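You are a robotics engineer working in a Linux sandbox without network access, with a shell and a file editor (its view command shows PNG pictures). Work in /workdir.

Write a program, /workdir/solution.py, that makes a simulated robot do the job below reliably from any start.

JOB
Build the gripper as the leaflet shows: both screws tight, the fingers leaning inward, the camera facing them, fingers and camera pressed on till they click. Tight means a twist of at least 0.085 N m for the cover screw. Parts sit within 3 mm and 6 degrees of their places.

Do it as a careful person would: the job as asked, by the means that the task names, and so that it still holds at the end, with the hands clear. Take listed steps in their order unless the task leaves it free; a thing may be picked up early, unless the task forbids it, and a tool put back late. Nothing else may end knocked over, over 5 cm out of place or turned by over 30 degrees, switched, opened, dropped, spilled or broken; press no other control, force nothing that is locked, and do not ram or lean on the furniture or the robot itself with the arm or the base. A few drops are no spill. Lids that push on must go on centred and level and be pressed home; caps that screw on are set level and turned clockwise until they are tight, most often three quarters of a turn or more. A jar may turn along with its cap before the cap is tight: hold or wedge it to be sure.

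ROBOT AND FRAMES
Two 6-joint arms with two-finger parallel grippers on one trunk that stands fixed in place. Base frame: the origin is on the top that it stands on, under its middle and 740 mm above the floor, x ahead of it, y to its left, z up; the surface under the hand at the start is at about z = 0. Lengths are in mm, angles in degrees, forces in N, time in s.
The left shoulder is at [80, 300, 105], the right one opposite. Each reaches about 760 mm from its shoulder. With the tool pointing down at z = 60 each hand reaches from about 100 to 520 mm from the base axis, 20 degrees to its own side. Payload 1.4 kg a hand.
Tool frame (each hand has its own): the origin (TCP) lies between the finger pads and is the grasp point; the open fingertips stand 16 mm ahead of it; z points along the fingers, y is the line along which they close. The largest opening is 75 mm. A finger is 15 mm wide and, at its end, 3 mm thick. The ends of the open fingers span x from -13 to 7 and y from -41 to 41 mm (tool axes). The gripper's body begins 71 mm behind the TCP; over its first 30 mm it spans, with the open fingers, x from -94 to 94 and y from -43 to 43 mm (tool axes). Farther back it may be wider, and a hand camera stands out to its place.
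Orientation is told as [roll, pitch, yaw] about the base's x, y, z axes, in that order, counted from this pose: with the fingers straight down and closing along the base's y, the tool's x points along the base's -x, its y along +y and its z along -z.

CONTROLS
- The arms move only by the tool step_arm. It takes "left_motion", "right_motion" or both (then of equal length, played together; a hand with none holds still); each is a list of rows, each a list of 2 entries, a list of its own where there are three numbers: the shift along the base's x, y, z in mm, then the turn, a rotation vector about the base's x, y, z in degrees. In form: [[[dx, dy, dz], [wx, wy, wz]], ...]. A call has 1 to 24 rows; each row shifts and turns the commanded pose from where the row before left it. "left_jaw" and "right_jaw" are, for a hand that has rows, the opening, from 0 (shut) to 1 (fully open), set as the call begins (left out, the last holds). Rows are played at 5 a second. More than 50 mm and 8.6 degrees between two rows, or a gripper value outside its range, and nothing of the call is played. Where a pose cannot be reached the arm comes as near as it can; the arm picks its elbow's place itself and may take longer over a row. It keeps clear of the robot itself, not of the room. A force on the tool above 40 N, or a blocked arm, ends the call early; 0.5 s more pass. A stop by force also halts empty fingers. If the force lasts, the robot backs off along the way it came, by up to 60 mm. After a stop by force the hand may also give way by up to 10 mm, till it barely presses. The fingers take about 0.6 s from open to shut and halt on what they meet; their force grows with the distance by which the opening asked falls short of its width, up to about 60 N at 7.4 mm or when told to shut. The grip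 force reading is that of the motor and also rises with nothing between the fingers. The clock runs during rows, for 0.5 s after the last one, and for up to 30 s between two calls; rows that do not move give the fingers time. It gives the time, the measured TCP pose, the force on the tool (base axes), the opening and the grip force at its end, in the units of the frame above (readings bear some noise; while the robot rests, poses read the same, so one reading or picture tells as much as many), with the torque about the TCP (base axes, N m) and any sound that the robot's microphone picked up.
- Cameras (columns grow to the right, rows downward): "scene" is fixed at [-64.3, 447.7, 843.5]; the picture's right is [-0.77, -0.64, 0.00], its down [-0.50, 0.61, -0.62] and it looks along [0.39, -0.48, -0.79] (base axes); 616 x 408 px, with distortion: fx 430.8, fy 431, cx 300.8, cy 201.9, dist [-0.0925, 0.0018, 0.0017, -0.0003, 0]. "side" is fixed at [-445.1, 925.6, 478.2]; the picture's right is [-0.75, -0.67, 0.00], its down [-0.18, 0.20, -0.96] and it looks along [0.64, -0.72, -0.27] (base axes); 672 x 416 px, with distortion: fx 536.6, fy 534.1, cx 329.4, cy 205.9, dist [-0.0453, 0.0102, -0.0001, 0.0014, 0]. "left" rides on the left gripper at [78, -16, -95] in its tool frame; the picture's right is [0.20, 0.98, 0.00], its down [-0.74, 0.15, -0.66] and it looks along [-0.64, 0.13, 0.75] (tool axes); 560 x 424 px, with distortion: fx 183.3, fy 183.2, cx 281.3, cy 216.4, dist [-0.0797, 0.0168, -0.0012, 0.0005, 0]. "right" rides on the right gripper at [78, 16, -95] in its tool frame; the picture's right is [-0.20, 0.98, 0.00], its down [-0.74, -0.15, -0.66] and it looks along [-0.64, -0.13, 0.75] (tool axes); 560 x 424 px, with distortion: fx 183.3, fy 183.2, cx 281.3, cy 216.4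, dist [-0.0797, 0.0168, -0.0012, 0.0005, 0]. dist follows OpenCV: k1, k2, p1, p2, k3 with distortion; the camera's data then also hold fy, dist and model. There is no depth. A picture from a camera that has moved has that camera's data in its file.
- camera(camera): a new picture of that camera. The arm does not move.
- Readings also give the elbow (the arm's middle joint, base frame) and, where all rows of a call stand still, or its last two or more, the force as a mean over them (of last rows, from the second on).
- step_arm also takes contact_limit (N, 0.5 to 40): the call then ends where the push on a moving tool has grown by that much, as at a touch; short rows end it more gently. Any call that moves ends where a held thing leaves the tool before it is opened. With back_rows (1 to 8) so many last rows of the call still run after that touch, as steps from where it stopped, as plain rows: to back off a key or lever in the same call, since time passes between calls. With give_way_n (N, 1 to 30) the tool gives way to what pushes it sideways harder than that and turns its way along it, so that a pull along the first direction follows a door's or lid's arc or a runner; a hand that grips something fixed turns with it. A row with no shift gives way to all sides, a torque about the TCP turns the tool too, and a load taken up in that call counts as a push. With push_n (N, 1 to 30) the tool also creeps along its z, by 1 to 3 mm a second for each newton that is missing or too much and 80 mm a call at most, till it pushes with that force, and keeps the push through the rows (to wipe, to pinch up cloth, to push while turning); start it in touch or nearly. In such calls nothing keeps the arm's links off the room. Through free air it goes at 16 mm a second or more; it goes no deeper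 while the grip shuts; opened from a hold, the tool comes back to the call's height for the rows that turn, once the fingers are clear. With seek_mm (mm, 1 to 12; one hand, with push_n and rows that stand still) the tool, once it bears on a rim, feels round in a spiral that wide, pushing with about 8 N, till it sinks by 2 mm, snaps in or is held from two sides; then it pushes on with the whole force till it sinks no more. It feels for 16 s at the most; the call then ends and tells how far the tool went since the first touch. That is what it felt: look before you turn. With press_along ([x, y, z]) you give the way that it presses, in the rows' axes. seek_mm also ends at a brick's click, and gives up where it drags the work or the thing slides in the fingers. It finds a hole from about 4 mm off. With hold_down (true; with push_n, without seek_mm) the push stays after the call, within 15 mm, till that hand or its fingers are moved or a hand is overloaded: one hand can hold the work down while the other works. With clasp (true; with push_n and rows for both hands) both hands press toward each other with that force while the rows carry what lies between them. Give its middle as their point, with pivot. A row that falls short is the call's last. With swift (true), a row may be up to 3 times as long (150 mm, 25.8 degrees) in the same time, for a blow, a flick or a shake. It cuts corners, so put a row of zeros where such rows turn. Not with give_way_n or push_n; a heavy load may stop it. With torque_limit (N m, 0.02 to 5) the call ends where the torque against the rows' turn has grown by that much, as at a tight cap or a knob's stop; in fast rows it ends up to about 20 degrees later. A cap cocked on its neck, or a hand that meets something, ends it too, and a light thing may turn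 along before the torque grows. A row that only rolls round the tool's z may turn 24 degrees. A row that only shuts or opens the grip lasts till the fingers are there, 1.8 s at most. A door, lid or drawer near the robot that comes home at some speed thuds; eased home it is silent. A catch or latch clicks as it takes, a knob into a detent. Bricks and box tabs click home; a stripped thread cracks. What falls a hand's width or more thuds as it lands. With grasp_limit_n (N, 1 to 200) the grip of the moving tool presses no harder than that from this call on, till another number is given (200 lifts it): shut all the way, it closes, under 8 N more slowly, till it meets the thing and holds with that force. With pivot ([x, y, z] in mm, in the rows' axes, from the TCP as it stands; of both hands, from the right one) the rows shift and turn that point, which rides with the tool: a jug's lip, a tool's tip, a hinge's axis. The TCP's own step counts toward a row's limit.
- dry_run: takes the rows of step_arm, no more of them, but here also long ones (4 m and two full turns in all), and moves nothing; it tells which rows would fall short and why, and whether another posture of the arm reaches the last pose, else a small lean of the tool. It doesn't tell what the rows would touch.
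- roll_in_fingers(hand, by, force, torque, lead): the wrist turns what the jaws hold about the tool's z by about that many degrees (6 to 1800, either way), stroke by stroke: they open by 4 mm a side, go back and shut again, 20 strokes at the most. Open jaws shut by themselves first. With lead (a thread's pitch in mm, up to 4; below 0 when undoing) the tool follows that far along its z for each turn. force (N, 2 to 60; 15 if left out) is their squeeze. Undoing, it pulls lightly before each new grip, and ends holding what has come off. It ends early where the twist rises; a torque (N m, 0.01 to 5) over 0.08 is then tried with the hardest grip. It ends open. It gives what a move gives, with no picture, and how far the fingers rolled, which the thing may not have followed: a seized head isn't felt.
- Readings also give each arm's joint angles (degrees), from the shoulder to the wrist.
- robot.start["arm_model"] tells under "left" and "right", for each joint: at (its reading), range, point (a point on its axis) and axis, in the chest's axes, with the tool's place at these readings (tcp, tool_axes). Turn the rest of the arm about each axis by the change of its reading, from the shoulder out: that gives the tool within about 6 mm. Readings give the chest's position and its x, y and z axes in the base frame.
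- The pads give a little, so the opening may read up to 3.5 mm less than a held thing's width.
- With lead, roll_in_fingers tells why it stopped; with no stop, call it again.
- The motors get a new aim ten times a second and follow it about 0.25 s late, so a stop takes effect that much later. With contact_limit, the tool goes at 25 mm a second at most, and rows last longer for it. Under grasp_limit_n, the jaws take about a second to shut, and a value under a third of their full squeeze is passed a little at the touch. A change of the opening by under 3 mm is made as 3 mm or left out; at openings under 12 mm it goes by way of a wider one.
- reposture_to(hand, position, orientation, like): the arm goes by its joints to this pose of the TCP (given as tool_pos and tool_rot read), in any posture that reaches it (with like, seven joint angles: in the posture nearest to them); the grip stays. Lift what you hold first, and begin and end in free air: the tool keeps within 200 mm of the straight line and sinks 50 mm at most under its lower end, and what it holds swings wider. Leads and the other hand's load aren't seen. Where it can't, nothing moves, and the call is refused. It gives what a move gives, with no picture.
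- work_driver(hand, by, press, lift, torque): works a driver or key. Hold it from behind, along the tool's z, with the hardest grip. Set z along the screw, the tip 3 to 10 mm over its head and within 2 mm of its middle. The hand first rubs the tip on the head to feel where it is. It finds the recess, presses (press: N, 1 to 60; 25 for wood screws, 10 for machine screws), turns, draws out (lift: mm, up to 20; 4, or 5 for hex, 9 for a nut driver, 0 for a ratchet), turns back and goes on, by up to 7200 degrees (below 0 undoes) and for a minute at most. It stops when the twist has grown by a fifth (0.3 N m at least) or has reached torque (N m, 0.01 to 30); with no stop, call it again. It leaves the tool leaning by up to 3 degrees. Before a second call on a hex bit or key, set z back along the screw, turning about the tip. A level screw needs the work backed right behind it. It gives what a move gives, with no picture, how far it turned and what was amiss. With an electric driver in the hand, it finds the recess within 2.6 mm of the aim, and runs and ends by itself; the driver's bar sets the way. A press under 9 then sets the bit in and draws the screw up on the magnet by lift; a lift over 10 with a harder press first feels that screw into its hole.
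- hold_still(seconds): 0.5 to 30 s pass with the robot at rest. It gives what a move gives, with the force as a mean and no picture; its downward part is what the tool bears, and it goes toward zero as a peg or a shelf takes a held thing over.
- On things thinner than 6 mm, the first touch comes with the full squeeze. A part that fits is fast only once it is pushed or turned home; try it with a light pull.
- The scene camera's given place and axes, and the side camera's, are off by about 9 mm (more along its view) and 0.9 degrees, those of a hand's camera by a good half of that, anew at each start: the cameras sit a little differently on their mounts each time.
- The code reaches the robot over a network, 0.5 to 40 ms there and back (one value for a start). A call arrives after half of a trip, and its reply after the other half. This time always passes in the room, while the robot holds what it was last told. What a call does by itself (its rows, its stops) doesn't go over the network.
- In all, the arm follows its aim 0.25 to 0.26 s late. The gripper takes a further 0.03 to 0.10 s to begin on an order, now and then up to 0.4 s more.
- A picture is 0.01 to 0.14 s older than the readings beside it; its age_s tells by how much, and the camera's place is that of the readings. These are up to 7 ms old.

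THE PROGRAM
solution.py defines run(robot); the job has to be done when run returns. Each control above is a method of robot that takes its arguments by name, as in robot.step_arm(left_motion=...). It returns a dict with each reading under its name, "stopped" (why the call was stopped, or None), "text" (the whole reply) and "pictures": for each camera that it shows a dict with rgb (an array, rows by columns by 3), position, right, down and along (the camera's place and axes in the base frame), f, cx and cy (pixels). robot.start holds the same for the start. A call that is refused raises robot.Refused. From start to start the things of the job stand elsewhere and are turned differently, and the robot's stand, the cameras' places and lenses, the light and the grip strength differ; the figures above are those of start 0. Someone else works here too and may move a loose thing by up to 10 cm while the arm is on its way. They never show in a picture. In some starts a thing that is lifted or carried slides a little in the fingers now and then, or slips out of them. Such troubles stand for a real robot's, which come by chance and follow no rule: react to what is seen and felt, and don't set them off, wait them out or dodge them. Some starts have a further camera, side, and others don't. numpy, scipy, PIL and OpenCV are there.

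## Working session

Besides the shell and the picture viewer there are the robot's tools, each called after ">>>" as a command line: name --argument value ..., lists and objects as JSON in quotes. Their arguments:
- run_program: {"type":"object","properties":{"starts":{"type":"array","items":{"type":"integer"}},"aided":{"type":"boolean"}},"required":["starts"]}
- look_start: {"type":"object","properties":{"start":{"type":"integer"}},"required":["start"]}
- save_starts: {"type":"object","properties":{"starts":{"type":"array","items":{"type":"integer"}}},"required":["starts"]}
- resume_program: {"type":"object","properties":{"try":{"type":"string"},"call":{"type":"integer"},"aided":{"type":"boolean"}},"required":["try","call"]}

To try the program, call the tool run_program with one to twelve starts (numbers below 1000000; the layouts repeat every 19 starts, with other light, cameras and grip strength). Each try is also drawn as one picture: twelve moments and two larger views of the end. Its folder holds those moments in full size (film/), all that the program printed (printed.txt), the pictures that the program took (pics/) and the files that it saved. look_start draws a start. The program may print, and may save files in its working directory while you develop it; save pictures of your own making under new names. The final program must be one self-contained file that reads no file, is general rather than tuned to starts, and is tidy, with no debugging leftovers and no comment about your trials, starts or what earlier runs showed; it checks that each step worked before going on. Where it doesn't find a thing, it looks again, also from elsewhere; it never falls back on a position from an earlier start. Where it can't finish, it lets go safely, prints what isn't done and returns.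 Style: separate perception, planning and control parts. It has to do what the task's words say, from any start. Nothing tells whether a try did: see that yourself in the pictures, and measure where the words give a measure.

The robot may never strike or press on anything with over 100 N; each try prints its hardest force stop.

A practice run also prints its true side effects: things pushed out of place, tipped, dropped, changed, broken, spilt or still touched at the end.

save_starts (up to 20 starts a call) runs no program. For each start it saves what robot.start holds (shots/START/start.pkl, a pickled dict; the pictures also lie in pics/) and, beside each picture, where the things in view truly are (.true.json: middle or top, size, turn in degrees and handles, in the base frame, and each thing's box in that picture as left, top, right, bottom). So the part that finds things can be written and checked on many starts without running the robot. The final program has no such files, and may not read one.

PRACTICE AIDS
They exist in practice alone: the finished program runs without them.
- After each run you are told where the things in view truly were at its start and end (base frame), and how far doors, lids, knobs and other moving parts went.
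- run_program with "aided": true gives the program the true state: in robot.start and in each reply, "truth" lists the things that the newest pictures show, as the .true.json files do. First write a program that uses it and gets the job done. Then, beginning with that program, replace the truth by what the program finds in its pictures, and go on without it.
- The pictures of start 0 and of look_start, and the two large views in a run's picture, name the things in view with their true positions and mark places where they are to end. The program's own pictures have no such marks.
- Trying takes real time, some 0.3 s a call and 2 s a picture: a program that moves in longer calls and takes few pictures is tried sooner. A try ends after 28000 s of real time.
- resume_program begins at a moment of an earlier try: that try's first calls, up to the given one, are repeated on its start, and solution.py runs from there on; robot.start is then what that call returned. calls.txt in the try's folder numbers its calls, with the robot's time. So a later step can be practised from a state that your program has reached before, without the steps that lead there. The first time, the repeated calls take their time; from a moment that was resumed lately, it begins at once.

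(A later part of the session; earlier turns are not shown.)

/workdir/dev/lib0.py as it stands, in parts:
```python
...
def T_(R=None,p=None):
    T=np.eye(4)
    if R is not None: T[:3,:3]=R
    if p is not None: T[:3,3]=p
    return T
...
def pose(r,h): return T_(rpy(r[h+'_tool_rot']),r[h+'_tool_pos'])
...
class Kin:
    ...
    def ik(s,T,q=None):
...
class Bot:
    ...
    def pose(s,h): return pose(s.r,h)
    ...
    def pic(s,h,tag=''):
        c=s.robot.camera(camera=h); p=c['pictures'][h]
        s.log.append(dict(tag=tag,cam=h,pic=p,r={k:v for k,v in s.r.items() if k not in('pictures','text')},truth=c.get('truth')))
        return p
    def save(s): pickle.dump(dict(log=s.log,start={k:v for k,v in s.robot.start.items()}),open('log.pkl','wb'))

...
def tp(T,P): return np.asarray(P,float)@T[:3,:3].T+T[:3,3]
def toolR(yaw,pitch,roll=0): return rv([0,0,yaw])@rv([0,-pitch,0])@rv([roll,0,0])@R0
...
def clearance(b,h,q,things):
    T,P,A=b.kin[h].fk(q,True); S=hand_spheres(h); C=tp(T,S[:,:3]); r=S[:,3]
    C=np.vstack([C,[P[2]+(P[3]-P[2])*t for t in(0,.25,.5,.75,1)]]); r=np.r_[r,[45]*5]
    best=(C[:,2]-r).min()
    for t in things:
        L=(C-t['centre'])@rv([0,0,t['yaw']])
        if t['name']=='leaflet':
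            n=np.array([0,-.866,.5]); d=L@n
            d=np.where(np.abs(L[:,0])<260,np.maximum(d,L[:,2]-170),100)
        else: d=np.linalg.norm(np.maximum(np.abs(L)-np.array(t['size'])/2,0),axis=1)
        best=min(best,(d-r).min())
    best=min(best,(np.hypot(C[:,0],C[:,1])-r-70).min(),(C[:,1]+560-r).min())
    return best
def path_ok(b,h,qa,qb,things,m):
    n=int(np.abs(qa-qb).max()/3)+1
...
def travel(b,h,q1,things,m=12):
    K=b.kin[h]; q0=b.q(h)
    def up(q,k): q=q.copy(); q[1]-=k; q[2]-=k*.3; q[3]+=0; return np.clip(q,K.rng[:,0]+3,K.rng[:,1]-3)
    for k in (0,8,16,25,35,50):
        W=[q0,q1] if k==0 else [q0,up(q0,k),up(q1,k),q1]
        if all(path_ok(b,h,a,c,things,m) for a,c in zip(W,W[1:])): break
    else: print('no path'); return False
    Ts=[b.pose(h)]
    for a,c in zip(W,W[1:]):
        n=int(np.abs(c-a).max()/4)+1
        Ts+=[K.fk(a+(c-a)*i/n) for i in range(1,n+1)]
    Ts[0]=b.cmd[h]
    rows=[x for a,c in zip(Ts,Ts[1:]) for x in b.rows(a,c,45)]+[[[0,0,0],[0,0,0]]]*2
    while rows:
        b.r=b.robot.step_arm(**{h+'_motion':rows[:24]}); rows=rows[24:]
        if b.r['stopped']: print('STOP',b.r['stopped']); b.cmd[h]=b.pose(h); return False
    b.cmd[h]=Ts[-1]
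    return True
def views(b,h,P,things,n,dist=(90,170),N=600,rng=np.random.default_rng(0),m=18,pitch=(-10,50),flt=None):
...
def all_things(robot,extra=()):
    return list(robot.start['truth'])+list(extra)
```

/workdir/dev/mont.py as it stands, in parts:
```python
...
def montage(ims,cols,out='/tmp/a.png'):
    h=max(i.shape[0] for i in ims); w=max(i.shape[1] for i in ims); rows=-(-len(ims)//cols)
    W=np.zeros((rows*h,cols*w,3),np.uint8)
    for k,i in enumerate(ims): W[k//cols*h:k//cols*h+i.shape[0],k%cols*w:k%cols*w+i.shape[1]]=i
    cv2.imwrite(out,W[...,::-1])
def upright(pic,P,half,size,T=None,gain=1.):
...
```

View /tmp/b.png

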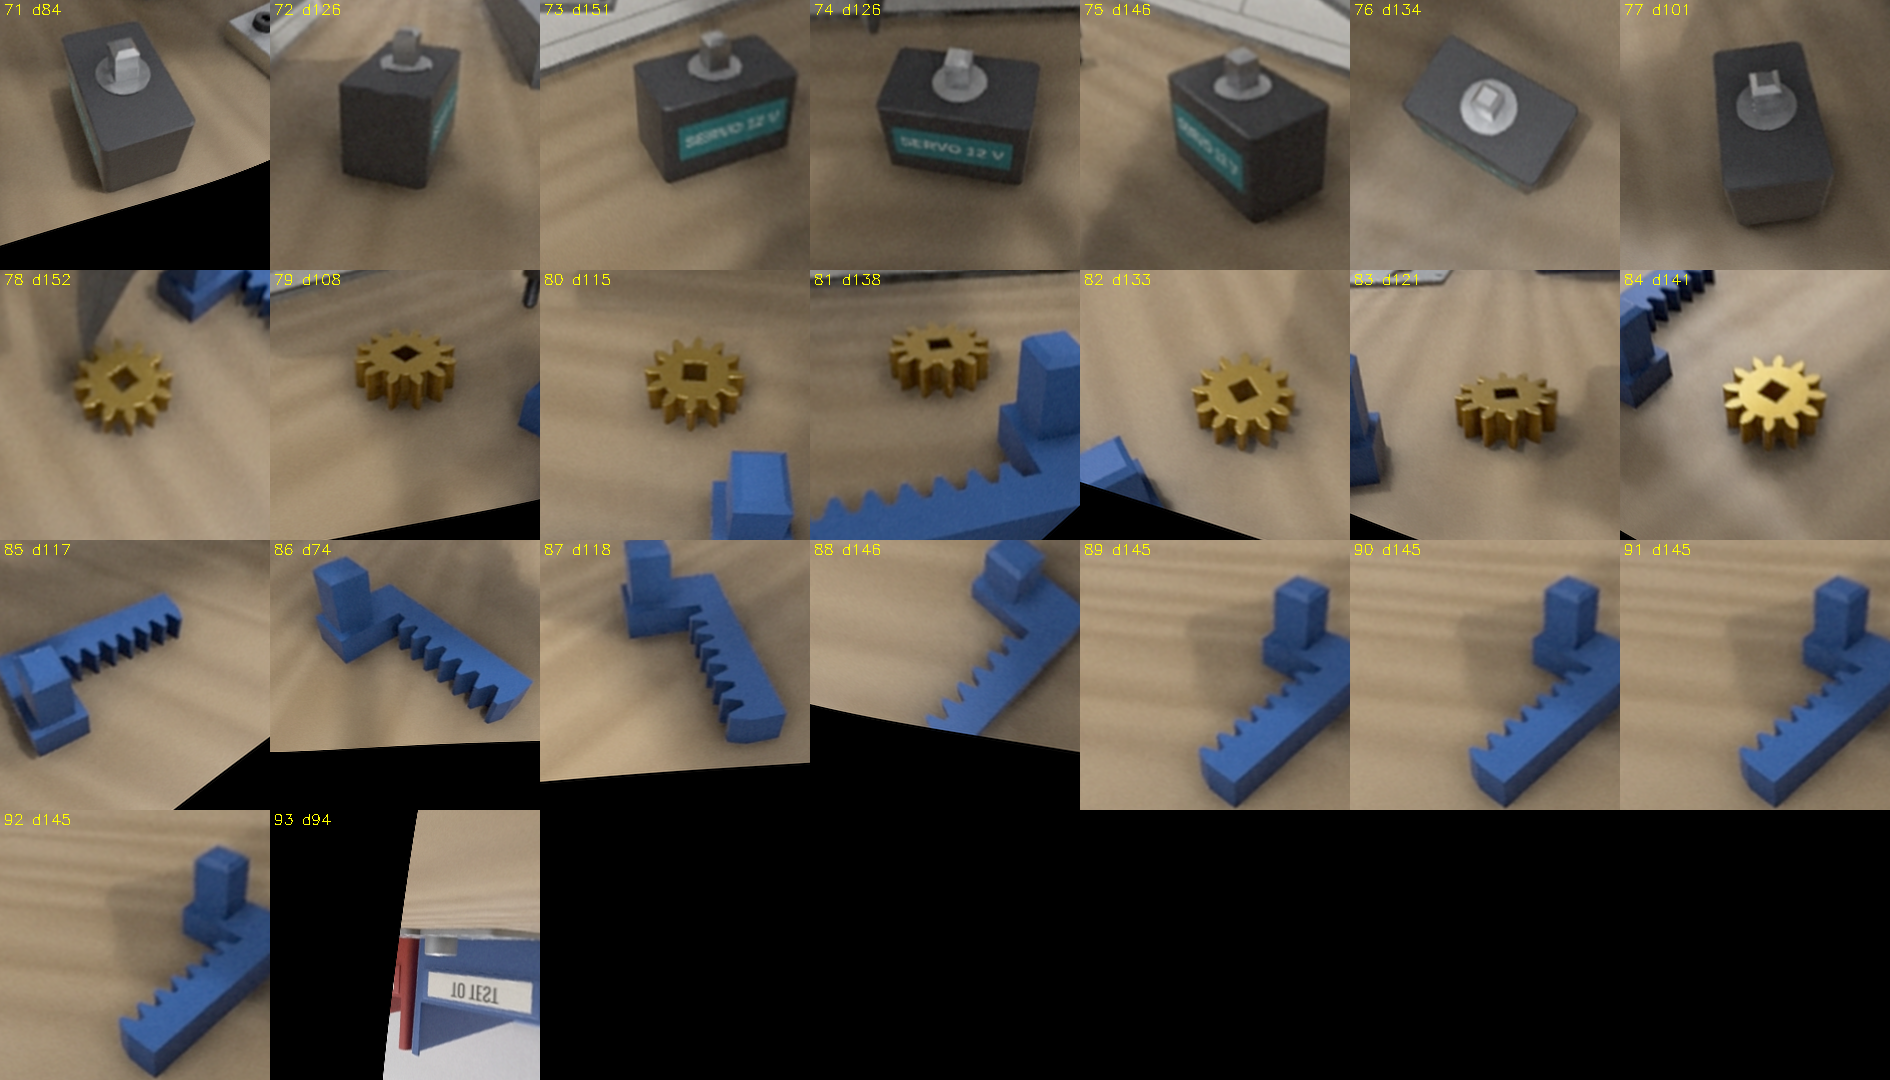

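View /tmp/a.png

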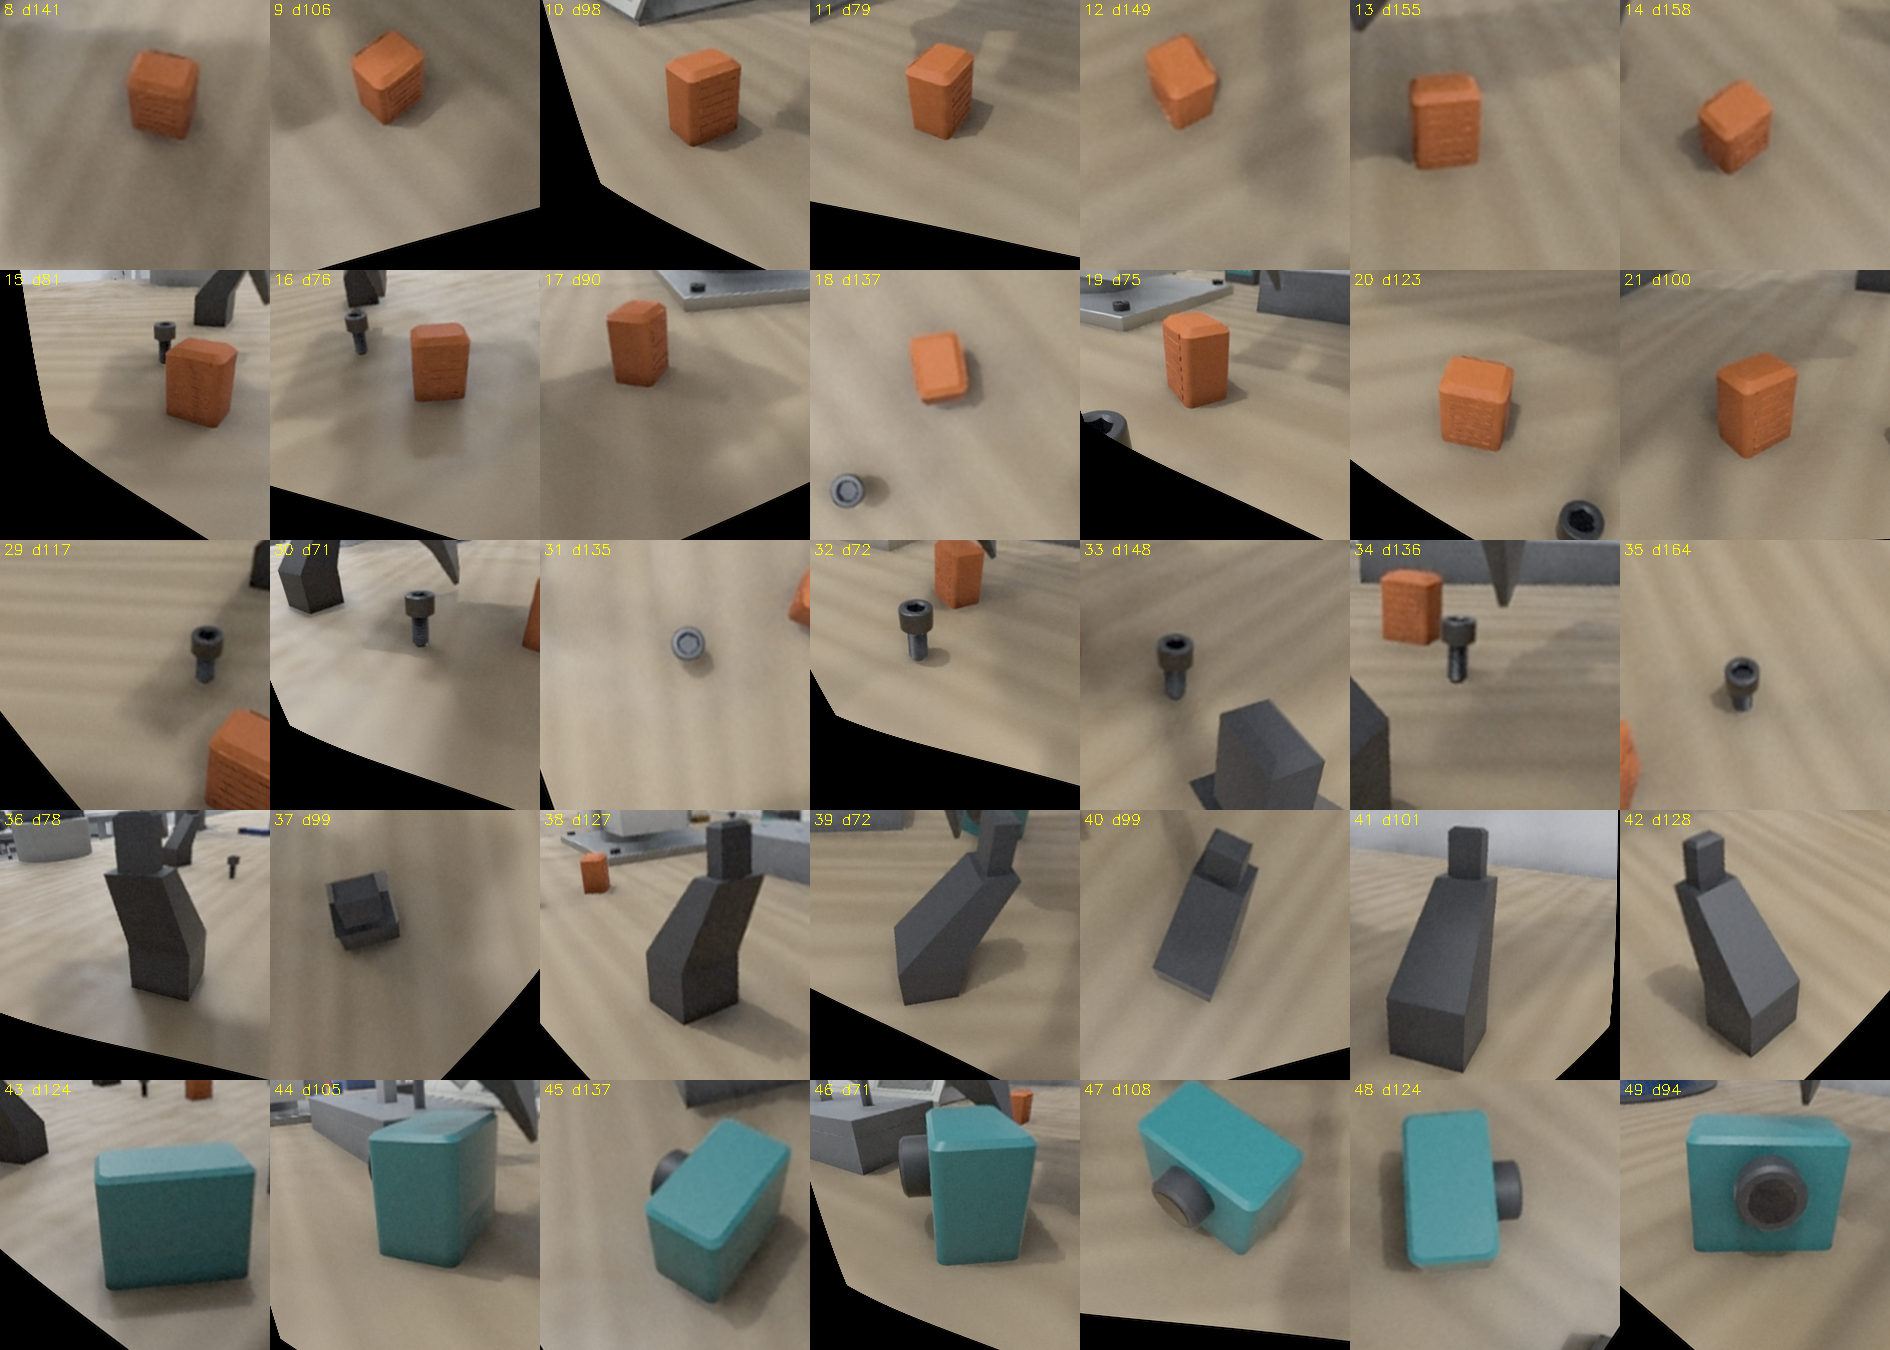

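```bash
cd /workdir; cat runs/005_start5/calls.txt | tail -25 | tr '\n' ';'; grep -h -o '{"name": "leaflet"[^}]*}' shots/13/pics/*.true.json | head -1; python3 - <<'E'
import sys; sys.path.insert(0,'/workdir/dev')
from lib0 import *
D=pickle.load(open('runs/005_start5/log.pkl','rb'))
for e in D['log'][86:]: print(e['r']['left_tool_pos'],e['r']['left_tool_rot'],e['r']['left_joint angles'],[ (k,v) for k,v in e['r'].items() if 'reach' in k or 'short' in k])
print(set(k for e in D['log'] for k in e['r']))
E
cd dev;  python3 mont.py 005_start5 "camera post,t-handle hex key" 62 270 7 1.3
```

```text
198 442.3 s step_arm;199 442.3 s camera;200 448.8 s step_arm;201 454.1 s step_arm;202 456.1 s step_arm;203 456.1 s camera;204 459.6 s step_arm;205 459.6 s camera;206 462.2 s step_arm;207 462.2 s camera;208 467.1 s step_arm;209 467.1 s camera;210 472.5 s step_arm;211 474.4 s step_arm;212 474.4 s camera;213 475.1 s step_arm;214 475.1 s camera;215 475.9 s step_arm;216 475.9 s camera;217 478.2 s step_arm;218 478.9 s step_arm;219 478.9 s camera;220 480.0 s step_arm;221 484.4 s step_arm;222 484.4 s camera;{"name": "leaflet", "centre": [623.0, 50.0, 133.0], "size": [420.0, 193.0, 265.0], "yaw": -99.0, "tilt": 0, "foot_top_z": [0.0, 265.0], "box": [-36, 184, 252, 453]}
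[221.6, 175.8, 43.9] [0.9, -38.9, -85.4] [19.7, -28.3, 0.0, 147.4, 41.6, 55.6, -59.3] []
[241.9, 226.5, 82.8] [12.3, -42.8, -59.1] [12.6, -51.1, 0.0, 150.9, 39.8, 70.4, -34.4] [('left hand out of reach, approached as far as the arm can', "row 10 (row 10: the arm would meet the robot's body; short by 8.0 mm and 5.0 degrees)")]
[272.4, 209.9, 101.1] [-17.3, -25.6, -8.4] [10.9, -24.7, 0.0, 131.9, 46.5, 73.8, 2.4] []
[218.8, 245.6, 86.5] [25.5, -34.2, -17.5] [49.7, -34.4, 0.0, 141.8, 57.6, 129.4, 34.9] []
[218.8, 245.6, 86.5] [25.5, -34.2, -17.5] [49.7, -34.4, 0.0, 141.8, 57.6, 129.4, 34.9] [('left hand out of reach, approached as far as the arm can', "row 1 (row 1: the arm would meet the robot's body; short by 14.0 mm and 7.0 degrees)")]
[218.8, 245.6, 86.5] [25.5, -34.2, -17.5] [49.7, -34.4, 0.0, 141.8, 57.6, 129.4, 34.9] [('left hand out of reach, approached as far as the arm can', "row 1 (row 1: the arm would meet the robot's body; short by 12.0 mm and 8.0 degrees)")]
[218.7, 245.6, 86.5] [25.5, -34.2, -17.5] [49.7, -34.4, 0.0, 141.8, 57.6, 129.4, 34.9] [('left hand out of reach, approached as far as the arm can', "row 1 (row 1: the arm would meet the robot's body; short by 8.0 mm and 3.0 degrees)")]
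[395.8, 276.4, 29.3] [12.5, -55.0, -32.7] [-1.1, -10.2, 0.0, 154.4, -18.7, 74.6, -19.3] []
{'right_elbow', 'left_opening', 'left hand out of reach, approached as far as the arm can', 'left_tool_pos', 'time_s', 'left_grip_force', 'chest position', 'chest axes', 'left_joint angles', 'right_tool_rot', 'right_joint angles', 'right_contact_force', "left joints allow a turn about the tool's z of", 'right_grip_force', 'left_contact_force', 'left_elbow', 'right_moment', 'truth', 'stopped', 'left_tool_rot', 'right_tool_pos', 'right_opening', 'left_mean force', 'left_moment', 'right_mean force', "right joints allow a turn about the tool's z of"}
```

View /tmp/a.png

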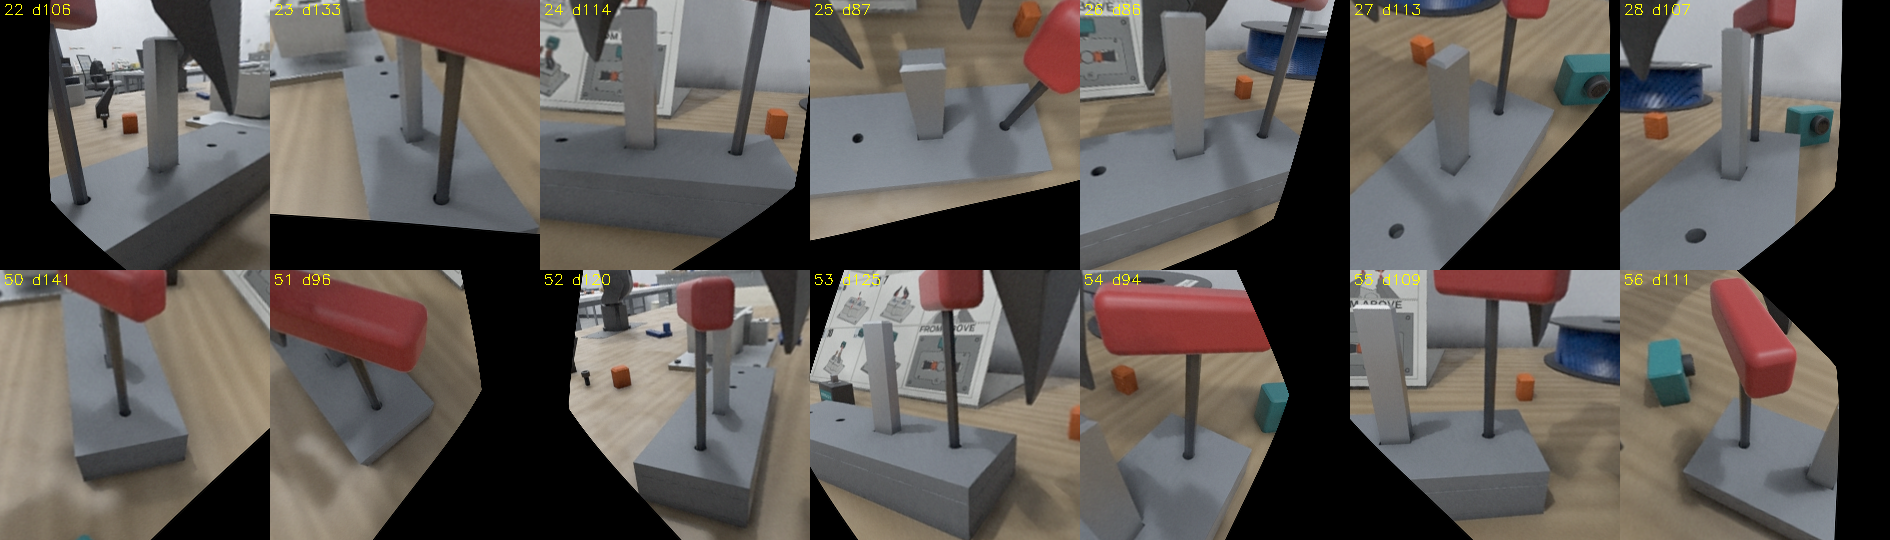

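```bash
cd /workdir; python3 - <<'E'
import re
s=open('dev/lib0.py').read()
s=s.replace("""b.cmd[h]=b.pose(h); return False
""","""b.cmd[h]=b.pose(h); return False
        if any('reach' in k for k in b.r): print([v for k,v in b.r.items() if 'reach' in k]); b.cmd[h]=b.pose(h); return False
""")
s=s.replace("n=np.array([0,-.866,.5]); d=L@n","n=np.array([0,-.866,.5]); d=(L-[0,-20,0])@n")
s=s.replace("    return best\n","    best=min(best,(np.hypot(C[:-5,0]-60,C[:-5,1]-b.kin[h].pt[0][1])-r[:-5]-60).min())\n    return best\n")
open('dev/lib0.py','w').write(s)
E
cat > solution.py <<'E'
import sys; sys.path.insert(0,'/workdir/dev')
from lib0 import *
def run(robot):
    b=Bot(robot)
    H=dict(name='housing',centre=[345,5,35],size=[125,165,75],yaw=0)
    L=dict(name='leaflet',centre=[619,20,133],size=[420,150,266],yaw=-90)
    extra=[H,L,dict(name='bin',centre=[605,450,63],size=[235,320,125],yaw=0)]
    things=all_things(robot,extra)
    def shoot(h,P,tag,n,**k):
        V=views(b,h,P,things,n,**k); print(tag,h,len(V))
        for q in V:
            if travel(b,h,q,things): b.pic(h,tag)
    n=np.array([-.866,0,.5]); u=np.array([.5,0,.866]); c=np.array([599,20,133.])
    flt=lambda v:v@n>.8
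    home={h:b.kin[h].at+[-20,-20,0,-10,0,0] for h in b.kin}
    travel(b,'right',home['right'],things)
    for j in (0,1):
        for i in range(3): shoot('left',c+u*(1-i)*88-u*15+[0,(1.5-j)*100,0],f'leaf{i}{j}',1,dist=(90,200),N=1500,pitch=(0,80),flt=flt,m=14)
    shoot('left',[281,237,8],'slotted cover',8,dist=(110,190),m=25)
    shoot('left',[410,124,14],'toothed slide',7,dist=(80,150),m=20)
    travel(b,'left',home['left'],things)
    for j in (2,3):
        for i in range(3): shoot('right',c+u*(1-i)*88-u*15+[0,(1.5-j)*100,0],f'leaf{i}{j}',1,dist=(90,200),N=1500,pitch=(0,80),flt=flt,m=14)
    travel(b,'right',home['right'],things)
    # the left gripper as the right camera sees it
    q,m=b.kin['right'].ik(T_(toolR(75,45),[330,-90,210])); print(q,m); travel(b,'right',q,things)
    for yaw,pitch in ((0,20),(-45,20),(-90,20),(-135,15),(45,10),(-45,60),(-90,60)):
        q,m=b.kin['left'].ik(T_(toolR(yaw,pitch),[320,100,150])); print(q,m)
        if m>0 and travel(b,'left',q,things): b.pic('right','gripper')
    b.save()
E
```

```text
(no output)
```

>>> run_program --starts '[0]' --aided true

```text
start 0: the program ran to its end; ended at 284 s after 82 calls; force stops 0; side effects: none; picture: runs/006_start0/film.png
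truly, at the start (base frame, mm): gripper motor middle [380.0, 358.0, 19.0], turned -7.0 degrees; drive pinion middle [140.0, 89.0, 5.0], turned -9.0 degrees; toothed slide middle [242.0, 30.0, 14.0], turned -165.0 degrees; toothed slide middle [410.0, 124.0, 14.0], turned -12.0 degrees; slotted cover middle [281.0, 237.0, 8.0], turned 162.0 degrees; fingertip middle [450.0, 7.0, 12.0], turned -83.0 degrees; fingertip middle [496.0, -232.0, 12.0], turned 116.0 degrees; camera post middle [389.0, -215.0, 47.0], turned -98.0 degrees; cover screw middle [368.0, -25.0, 17.0], turned -172.0 degrees; cover screw middle [327.0, -348.0, 9.0], turned 89.0 degrees; gripper finger middle [407.0, 221.0, 30.0], turned 158.0 degrees; gripper finger middle [252.0, -217.0, 30.0], turned 128.0 degrees; wrist camera middle [122.0, -187.0, 17.0], turned -36.0 degrees; t-handle hex key middle [382.0, -260.0, 57.0], turned -98.0 degrees; tool holder middle [391.0, -200.0, 13.0], turned -98.0 degrees; parts bin middle [605.0, 370.0, 63.0], turned -90.0 degrees
truly, at the end (base frame, mm): gripper motor middle [380.0, 358.0, 19.0], turned -7.0 degrees; drive pinion middle [140.0, 89.0, 5.0], turned -9.0 degrees; toothed slide middle [242.0, 30.0, 14.0], turned -165.0 degrees; toothed slide middle [410.0, 124.0, 14.0], turned -12.0 degrees; slotted cover middle [281.0, 237.0, 8.0], turned 162.0 degrees; fingertip middle [450.0, 7.0, 12.0], turned -83.0 degrees; fingertip middle [496.0, -232.0, 12.0], turned 116.0 degrees; camera post middle [389.0, -215.0, 47.0], turned -98.0 degrees; cover screw middle [368.0, -25.0, 17.0], turned -172.0 degrees; gripper finger middle [402.0, 222.0, 30.0], turned 156.0 degrees; gripper finger middle [252.0, -217.0, 30.0], turned 128.0 degrees; wrist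 camera middle [122.0, -187.0, 17.0], turned -36.0 degrees; t-handle hex key middle [382.0, -260.0, 57.0], turned -98.0 degrees; tool holder middle [391.0, -200.0, 13.0], turned -98.0 degrees; leaflet middle [633.0, 11.0, 133.0], turned -90.0 degrees; parts bin middle [605.0, 370.0, 63.0], turned -90.0 degrees
leaf00 left 1
leaf10 left 1
leaf20 left 1
leaf01 left 1
leaf11 left 1
leaf21 left 1
slotted cover left 8
toothed slide left 7
leaf02 right 1
leaf12 right 1
leaf22 right 1
leaf03 right 1
leaf13 right 1
leaf23 right 1
[ 27.03121103  -6.47566397  98.10079613  54.56227502  58.31641614
 -38.10441597] 33.437724979018455
[ 39.29691613   5.41811547  92.66940802  66.17808866 102.50994847
  37.56265111] 21.821911337499145
[37.22152898  3.56213509 95.04878815 61.55577833 87.34627264 -7.31266732] 26.44422166526836
[ 35.37706075   7.12503677  90.49871989  70.47388286  73.80688636
 -52.92131992] 17.526117137397932
[ 37.48856345  13.2978653   82.65625767  86.04970483  75.13160616
 -97.77060225] 1.9502951673503333
[35.07713932 12.69273113 83.54153237 82.02186173 99.84906107 79.92826161] 5.9781382731936645
[ 33.23858058 -28.69262191 138.71701875  10.50195278  79.83183347
  -5.94074386] 36.28298124625837
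[ 16.70663094  -6.98286244 117.42684899  43.08169639  33.95523474
 -59.01756576] 31.95523473809569
```

```bash
cd /workdir/dev; cat > t1.py <<'E'
from mont import *
D=pickle.load(open('/workdir/runs/006_start0/log.pkl','rb'))
n=np.array([-.866,0,.5]); u=np.array([.5,0,.866]); c=np.array([599,20,133.])
ims={}
for e in D['log']:
    if e['tag'].startswith('leaf'):
        i,j=int(e['tag'][4]),int(e['tag'][5]); P=c+u*(1-i)*88-u*15+[0,(1.5-j)*100,0]
        ims[i,j]=upright(e['pic'],P,62,480,gain=1.15)
montage([ims[k] for k in sorted(ims)],4)
E
python3 t1.py
```

```text
(no output)
```

View /tmp/a.png

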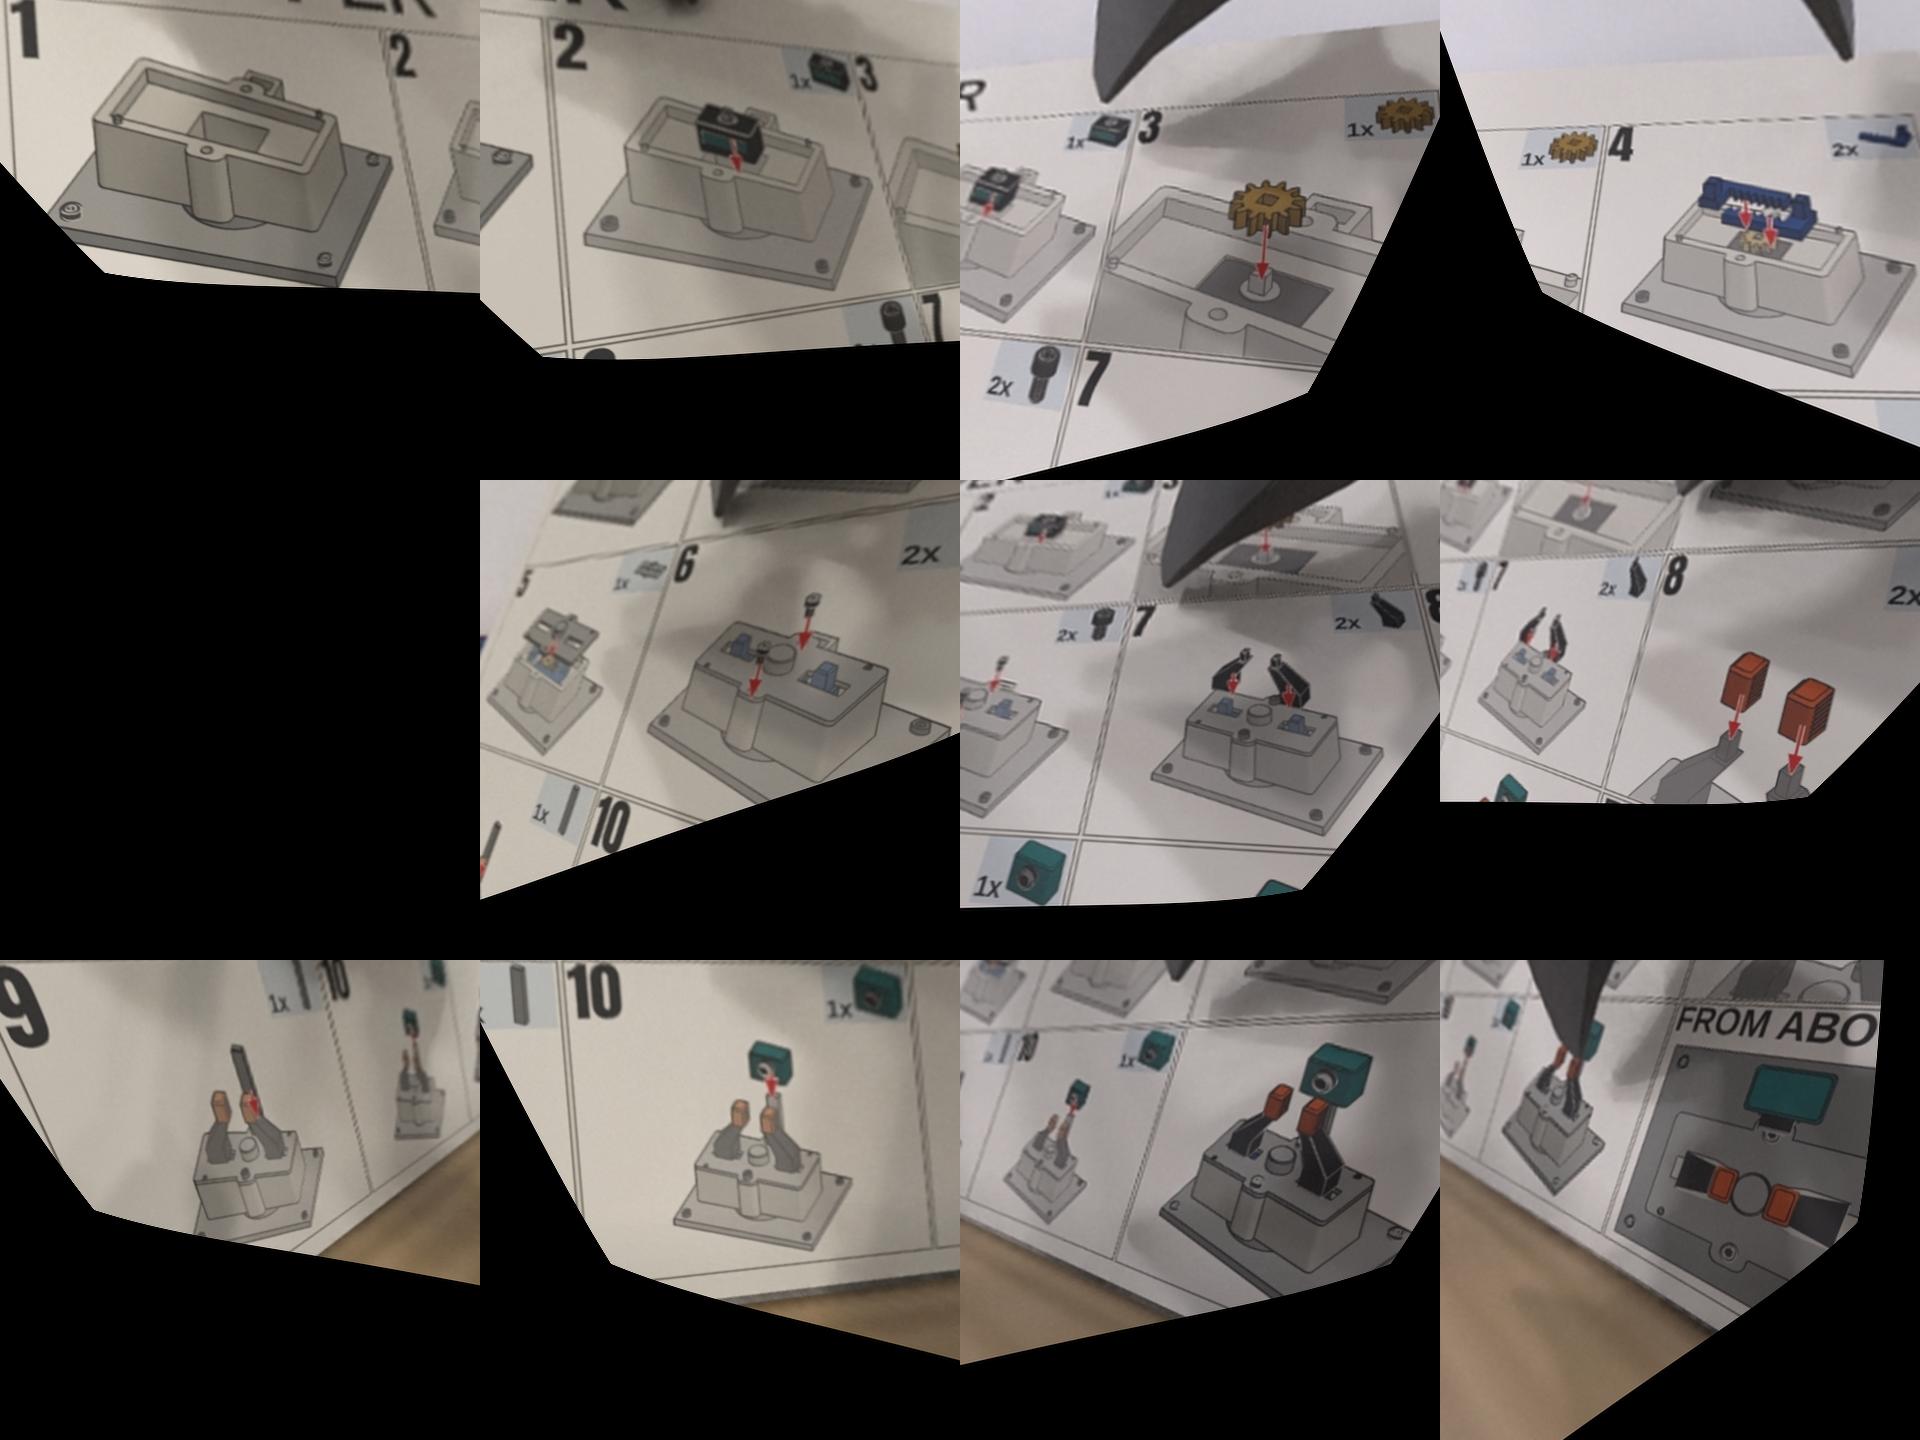

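```bash
cd /workdir/dev; python3 mont.py 006_start0 "slotted cover" 75 400 4 1.0; cp /tmp/a.png /tmp/b.png; python3 mont.py 006_start0 "toothed slide" 45 400 4 1.2; cp /tmp/a.png /tmp/c.png; cat > t1.py <<'E'
from mont import *
D=pickle.load(open('/workdir/runs/006_start0/log.pkl','rb'))
ims=[]
for e in D['log']:
    if e['tag']=='gripper':
        ims.append(upright(e['pic'],tp(pose(e['r'],'left'),[0,0,-85]),150,450,gain=1.7))
montage(ims,4)
E
python3 t1.py
```

```text
(no output)
```

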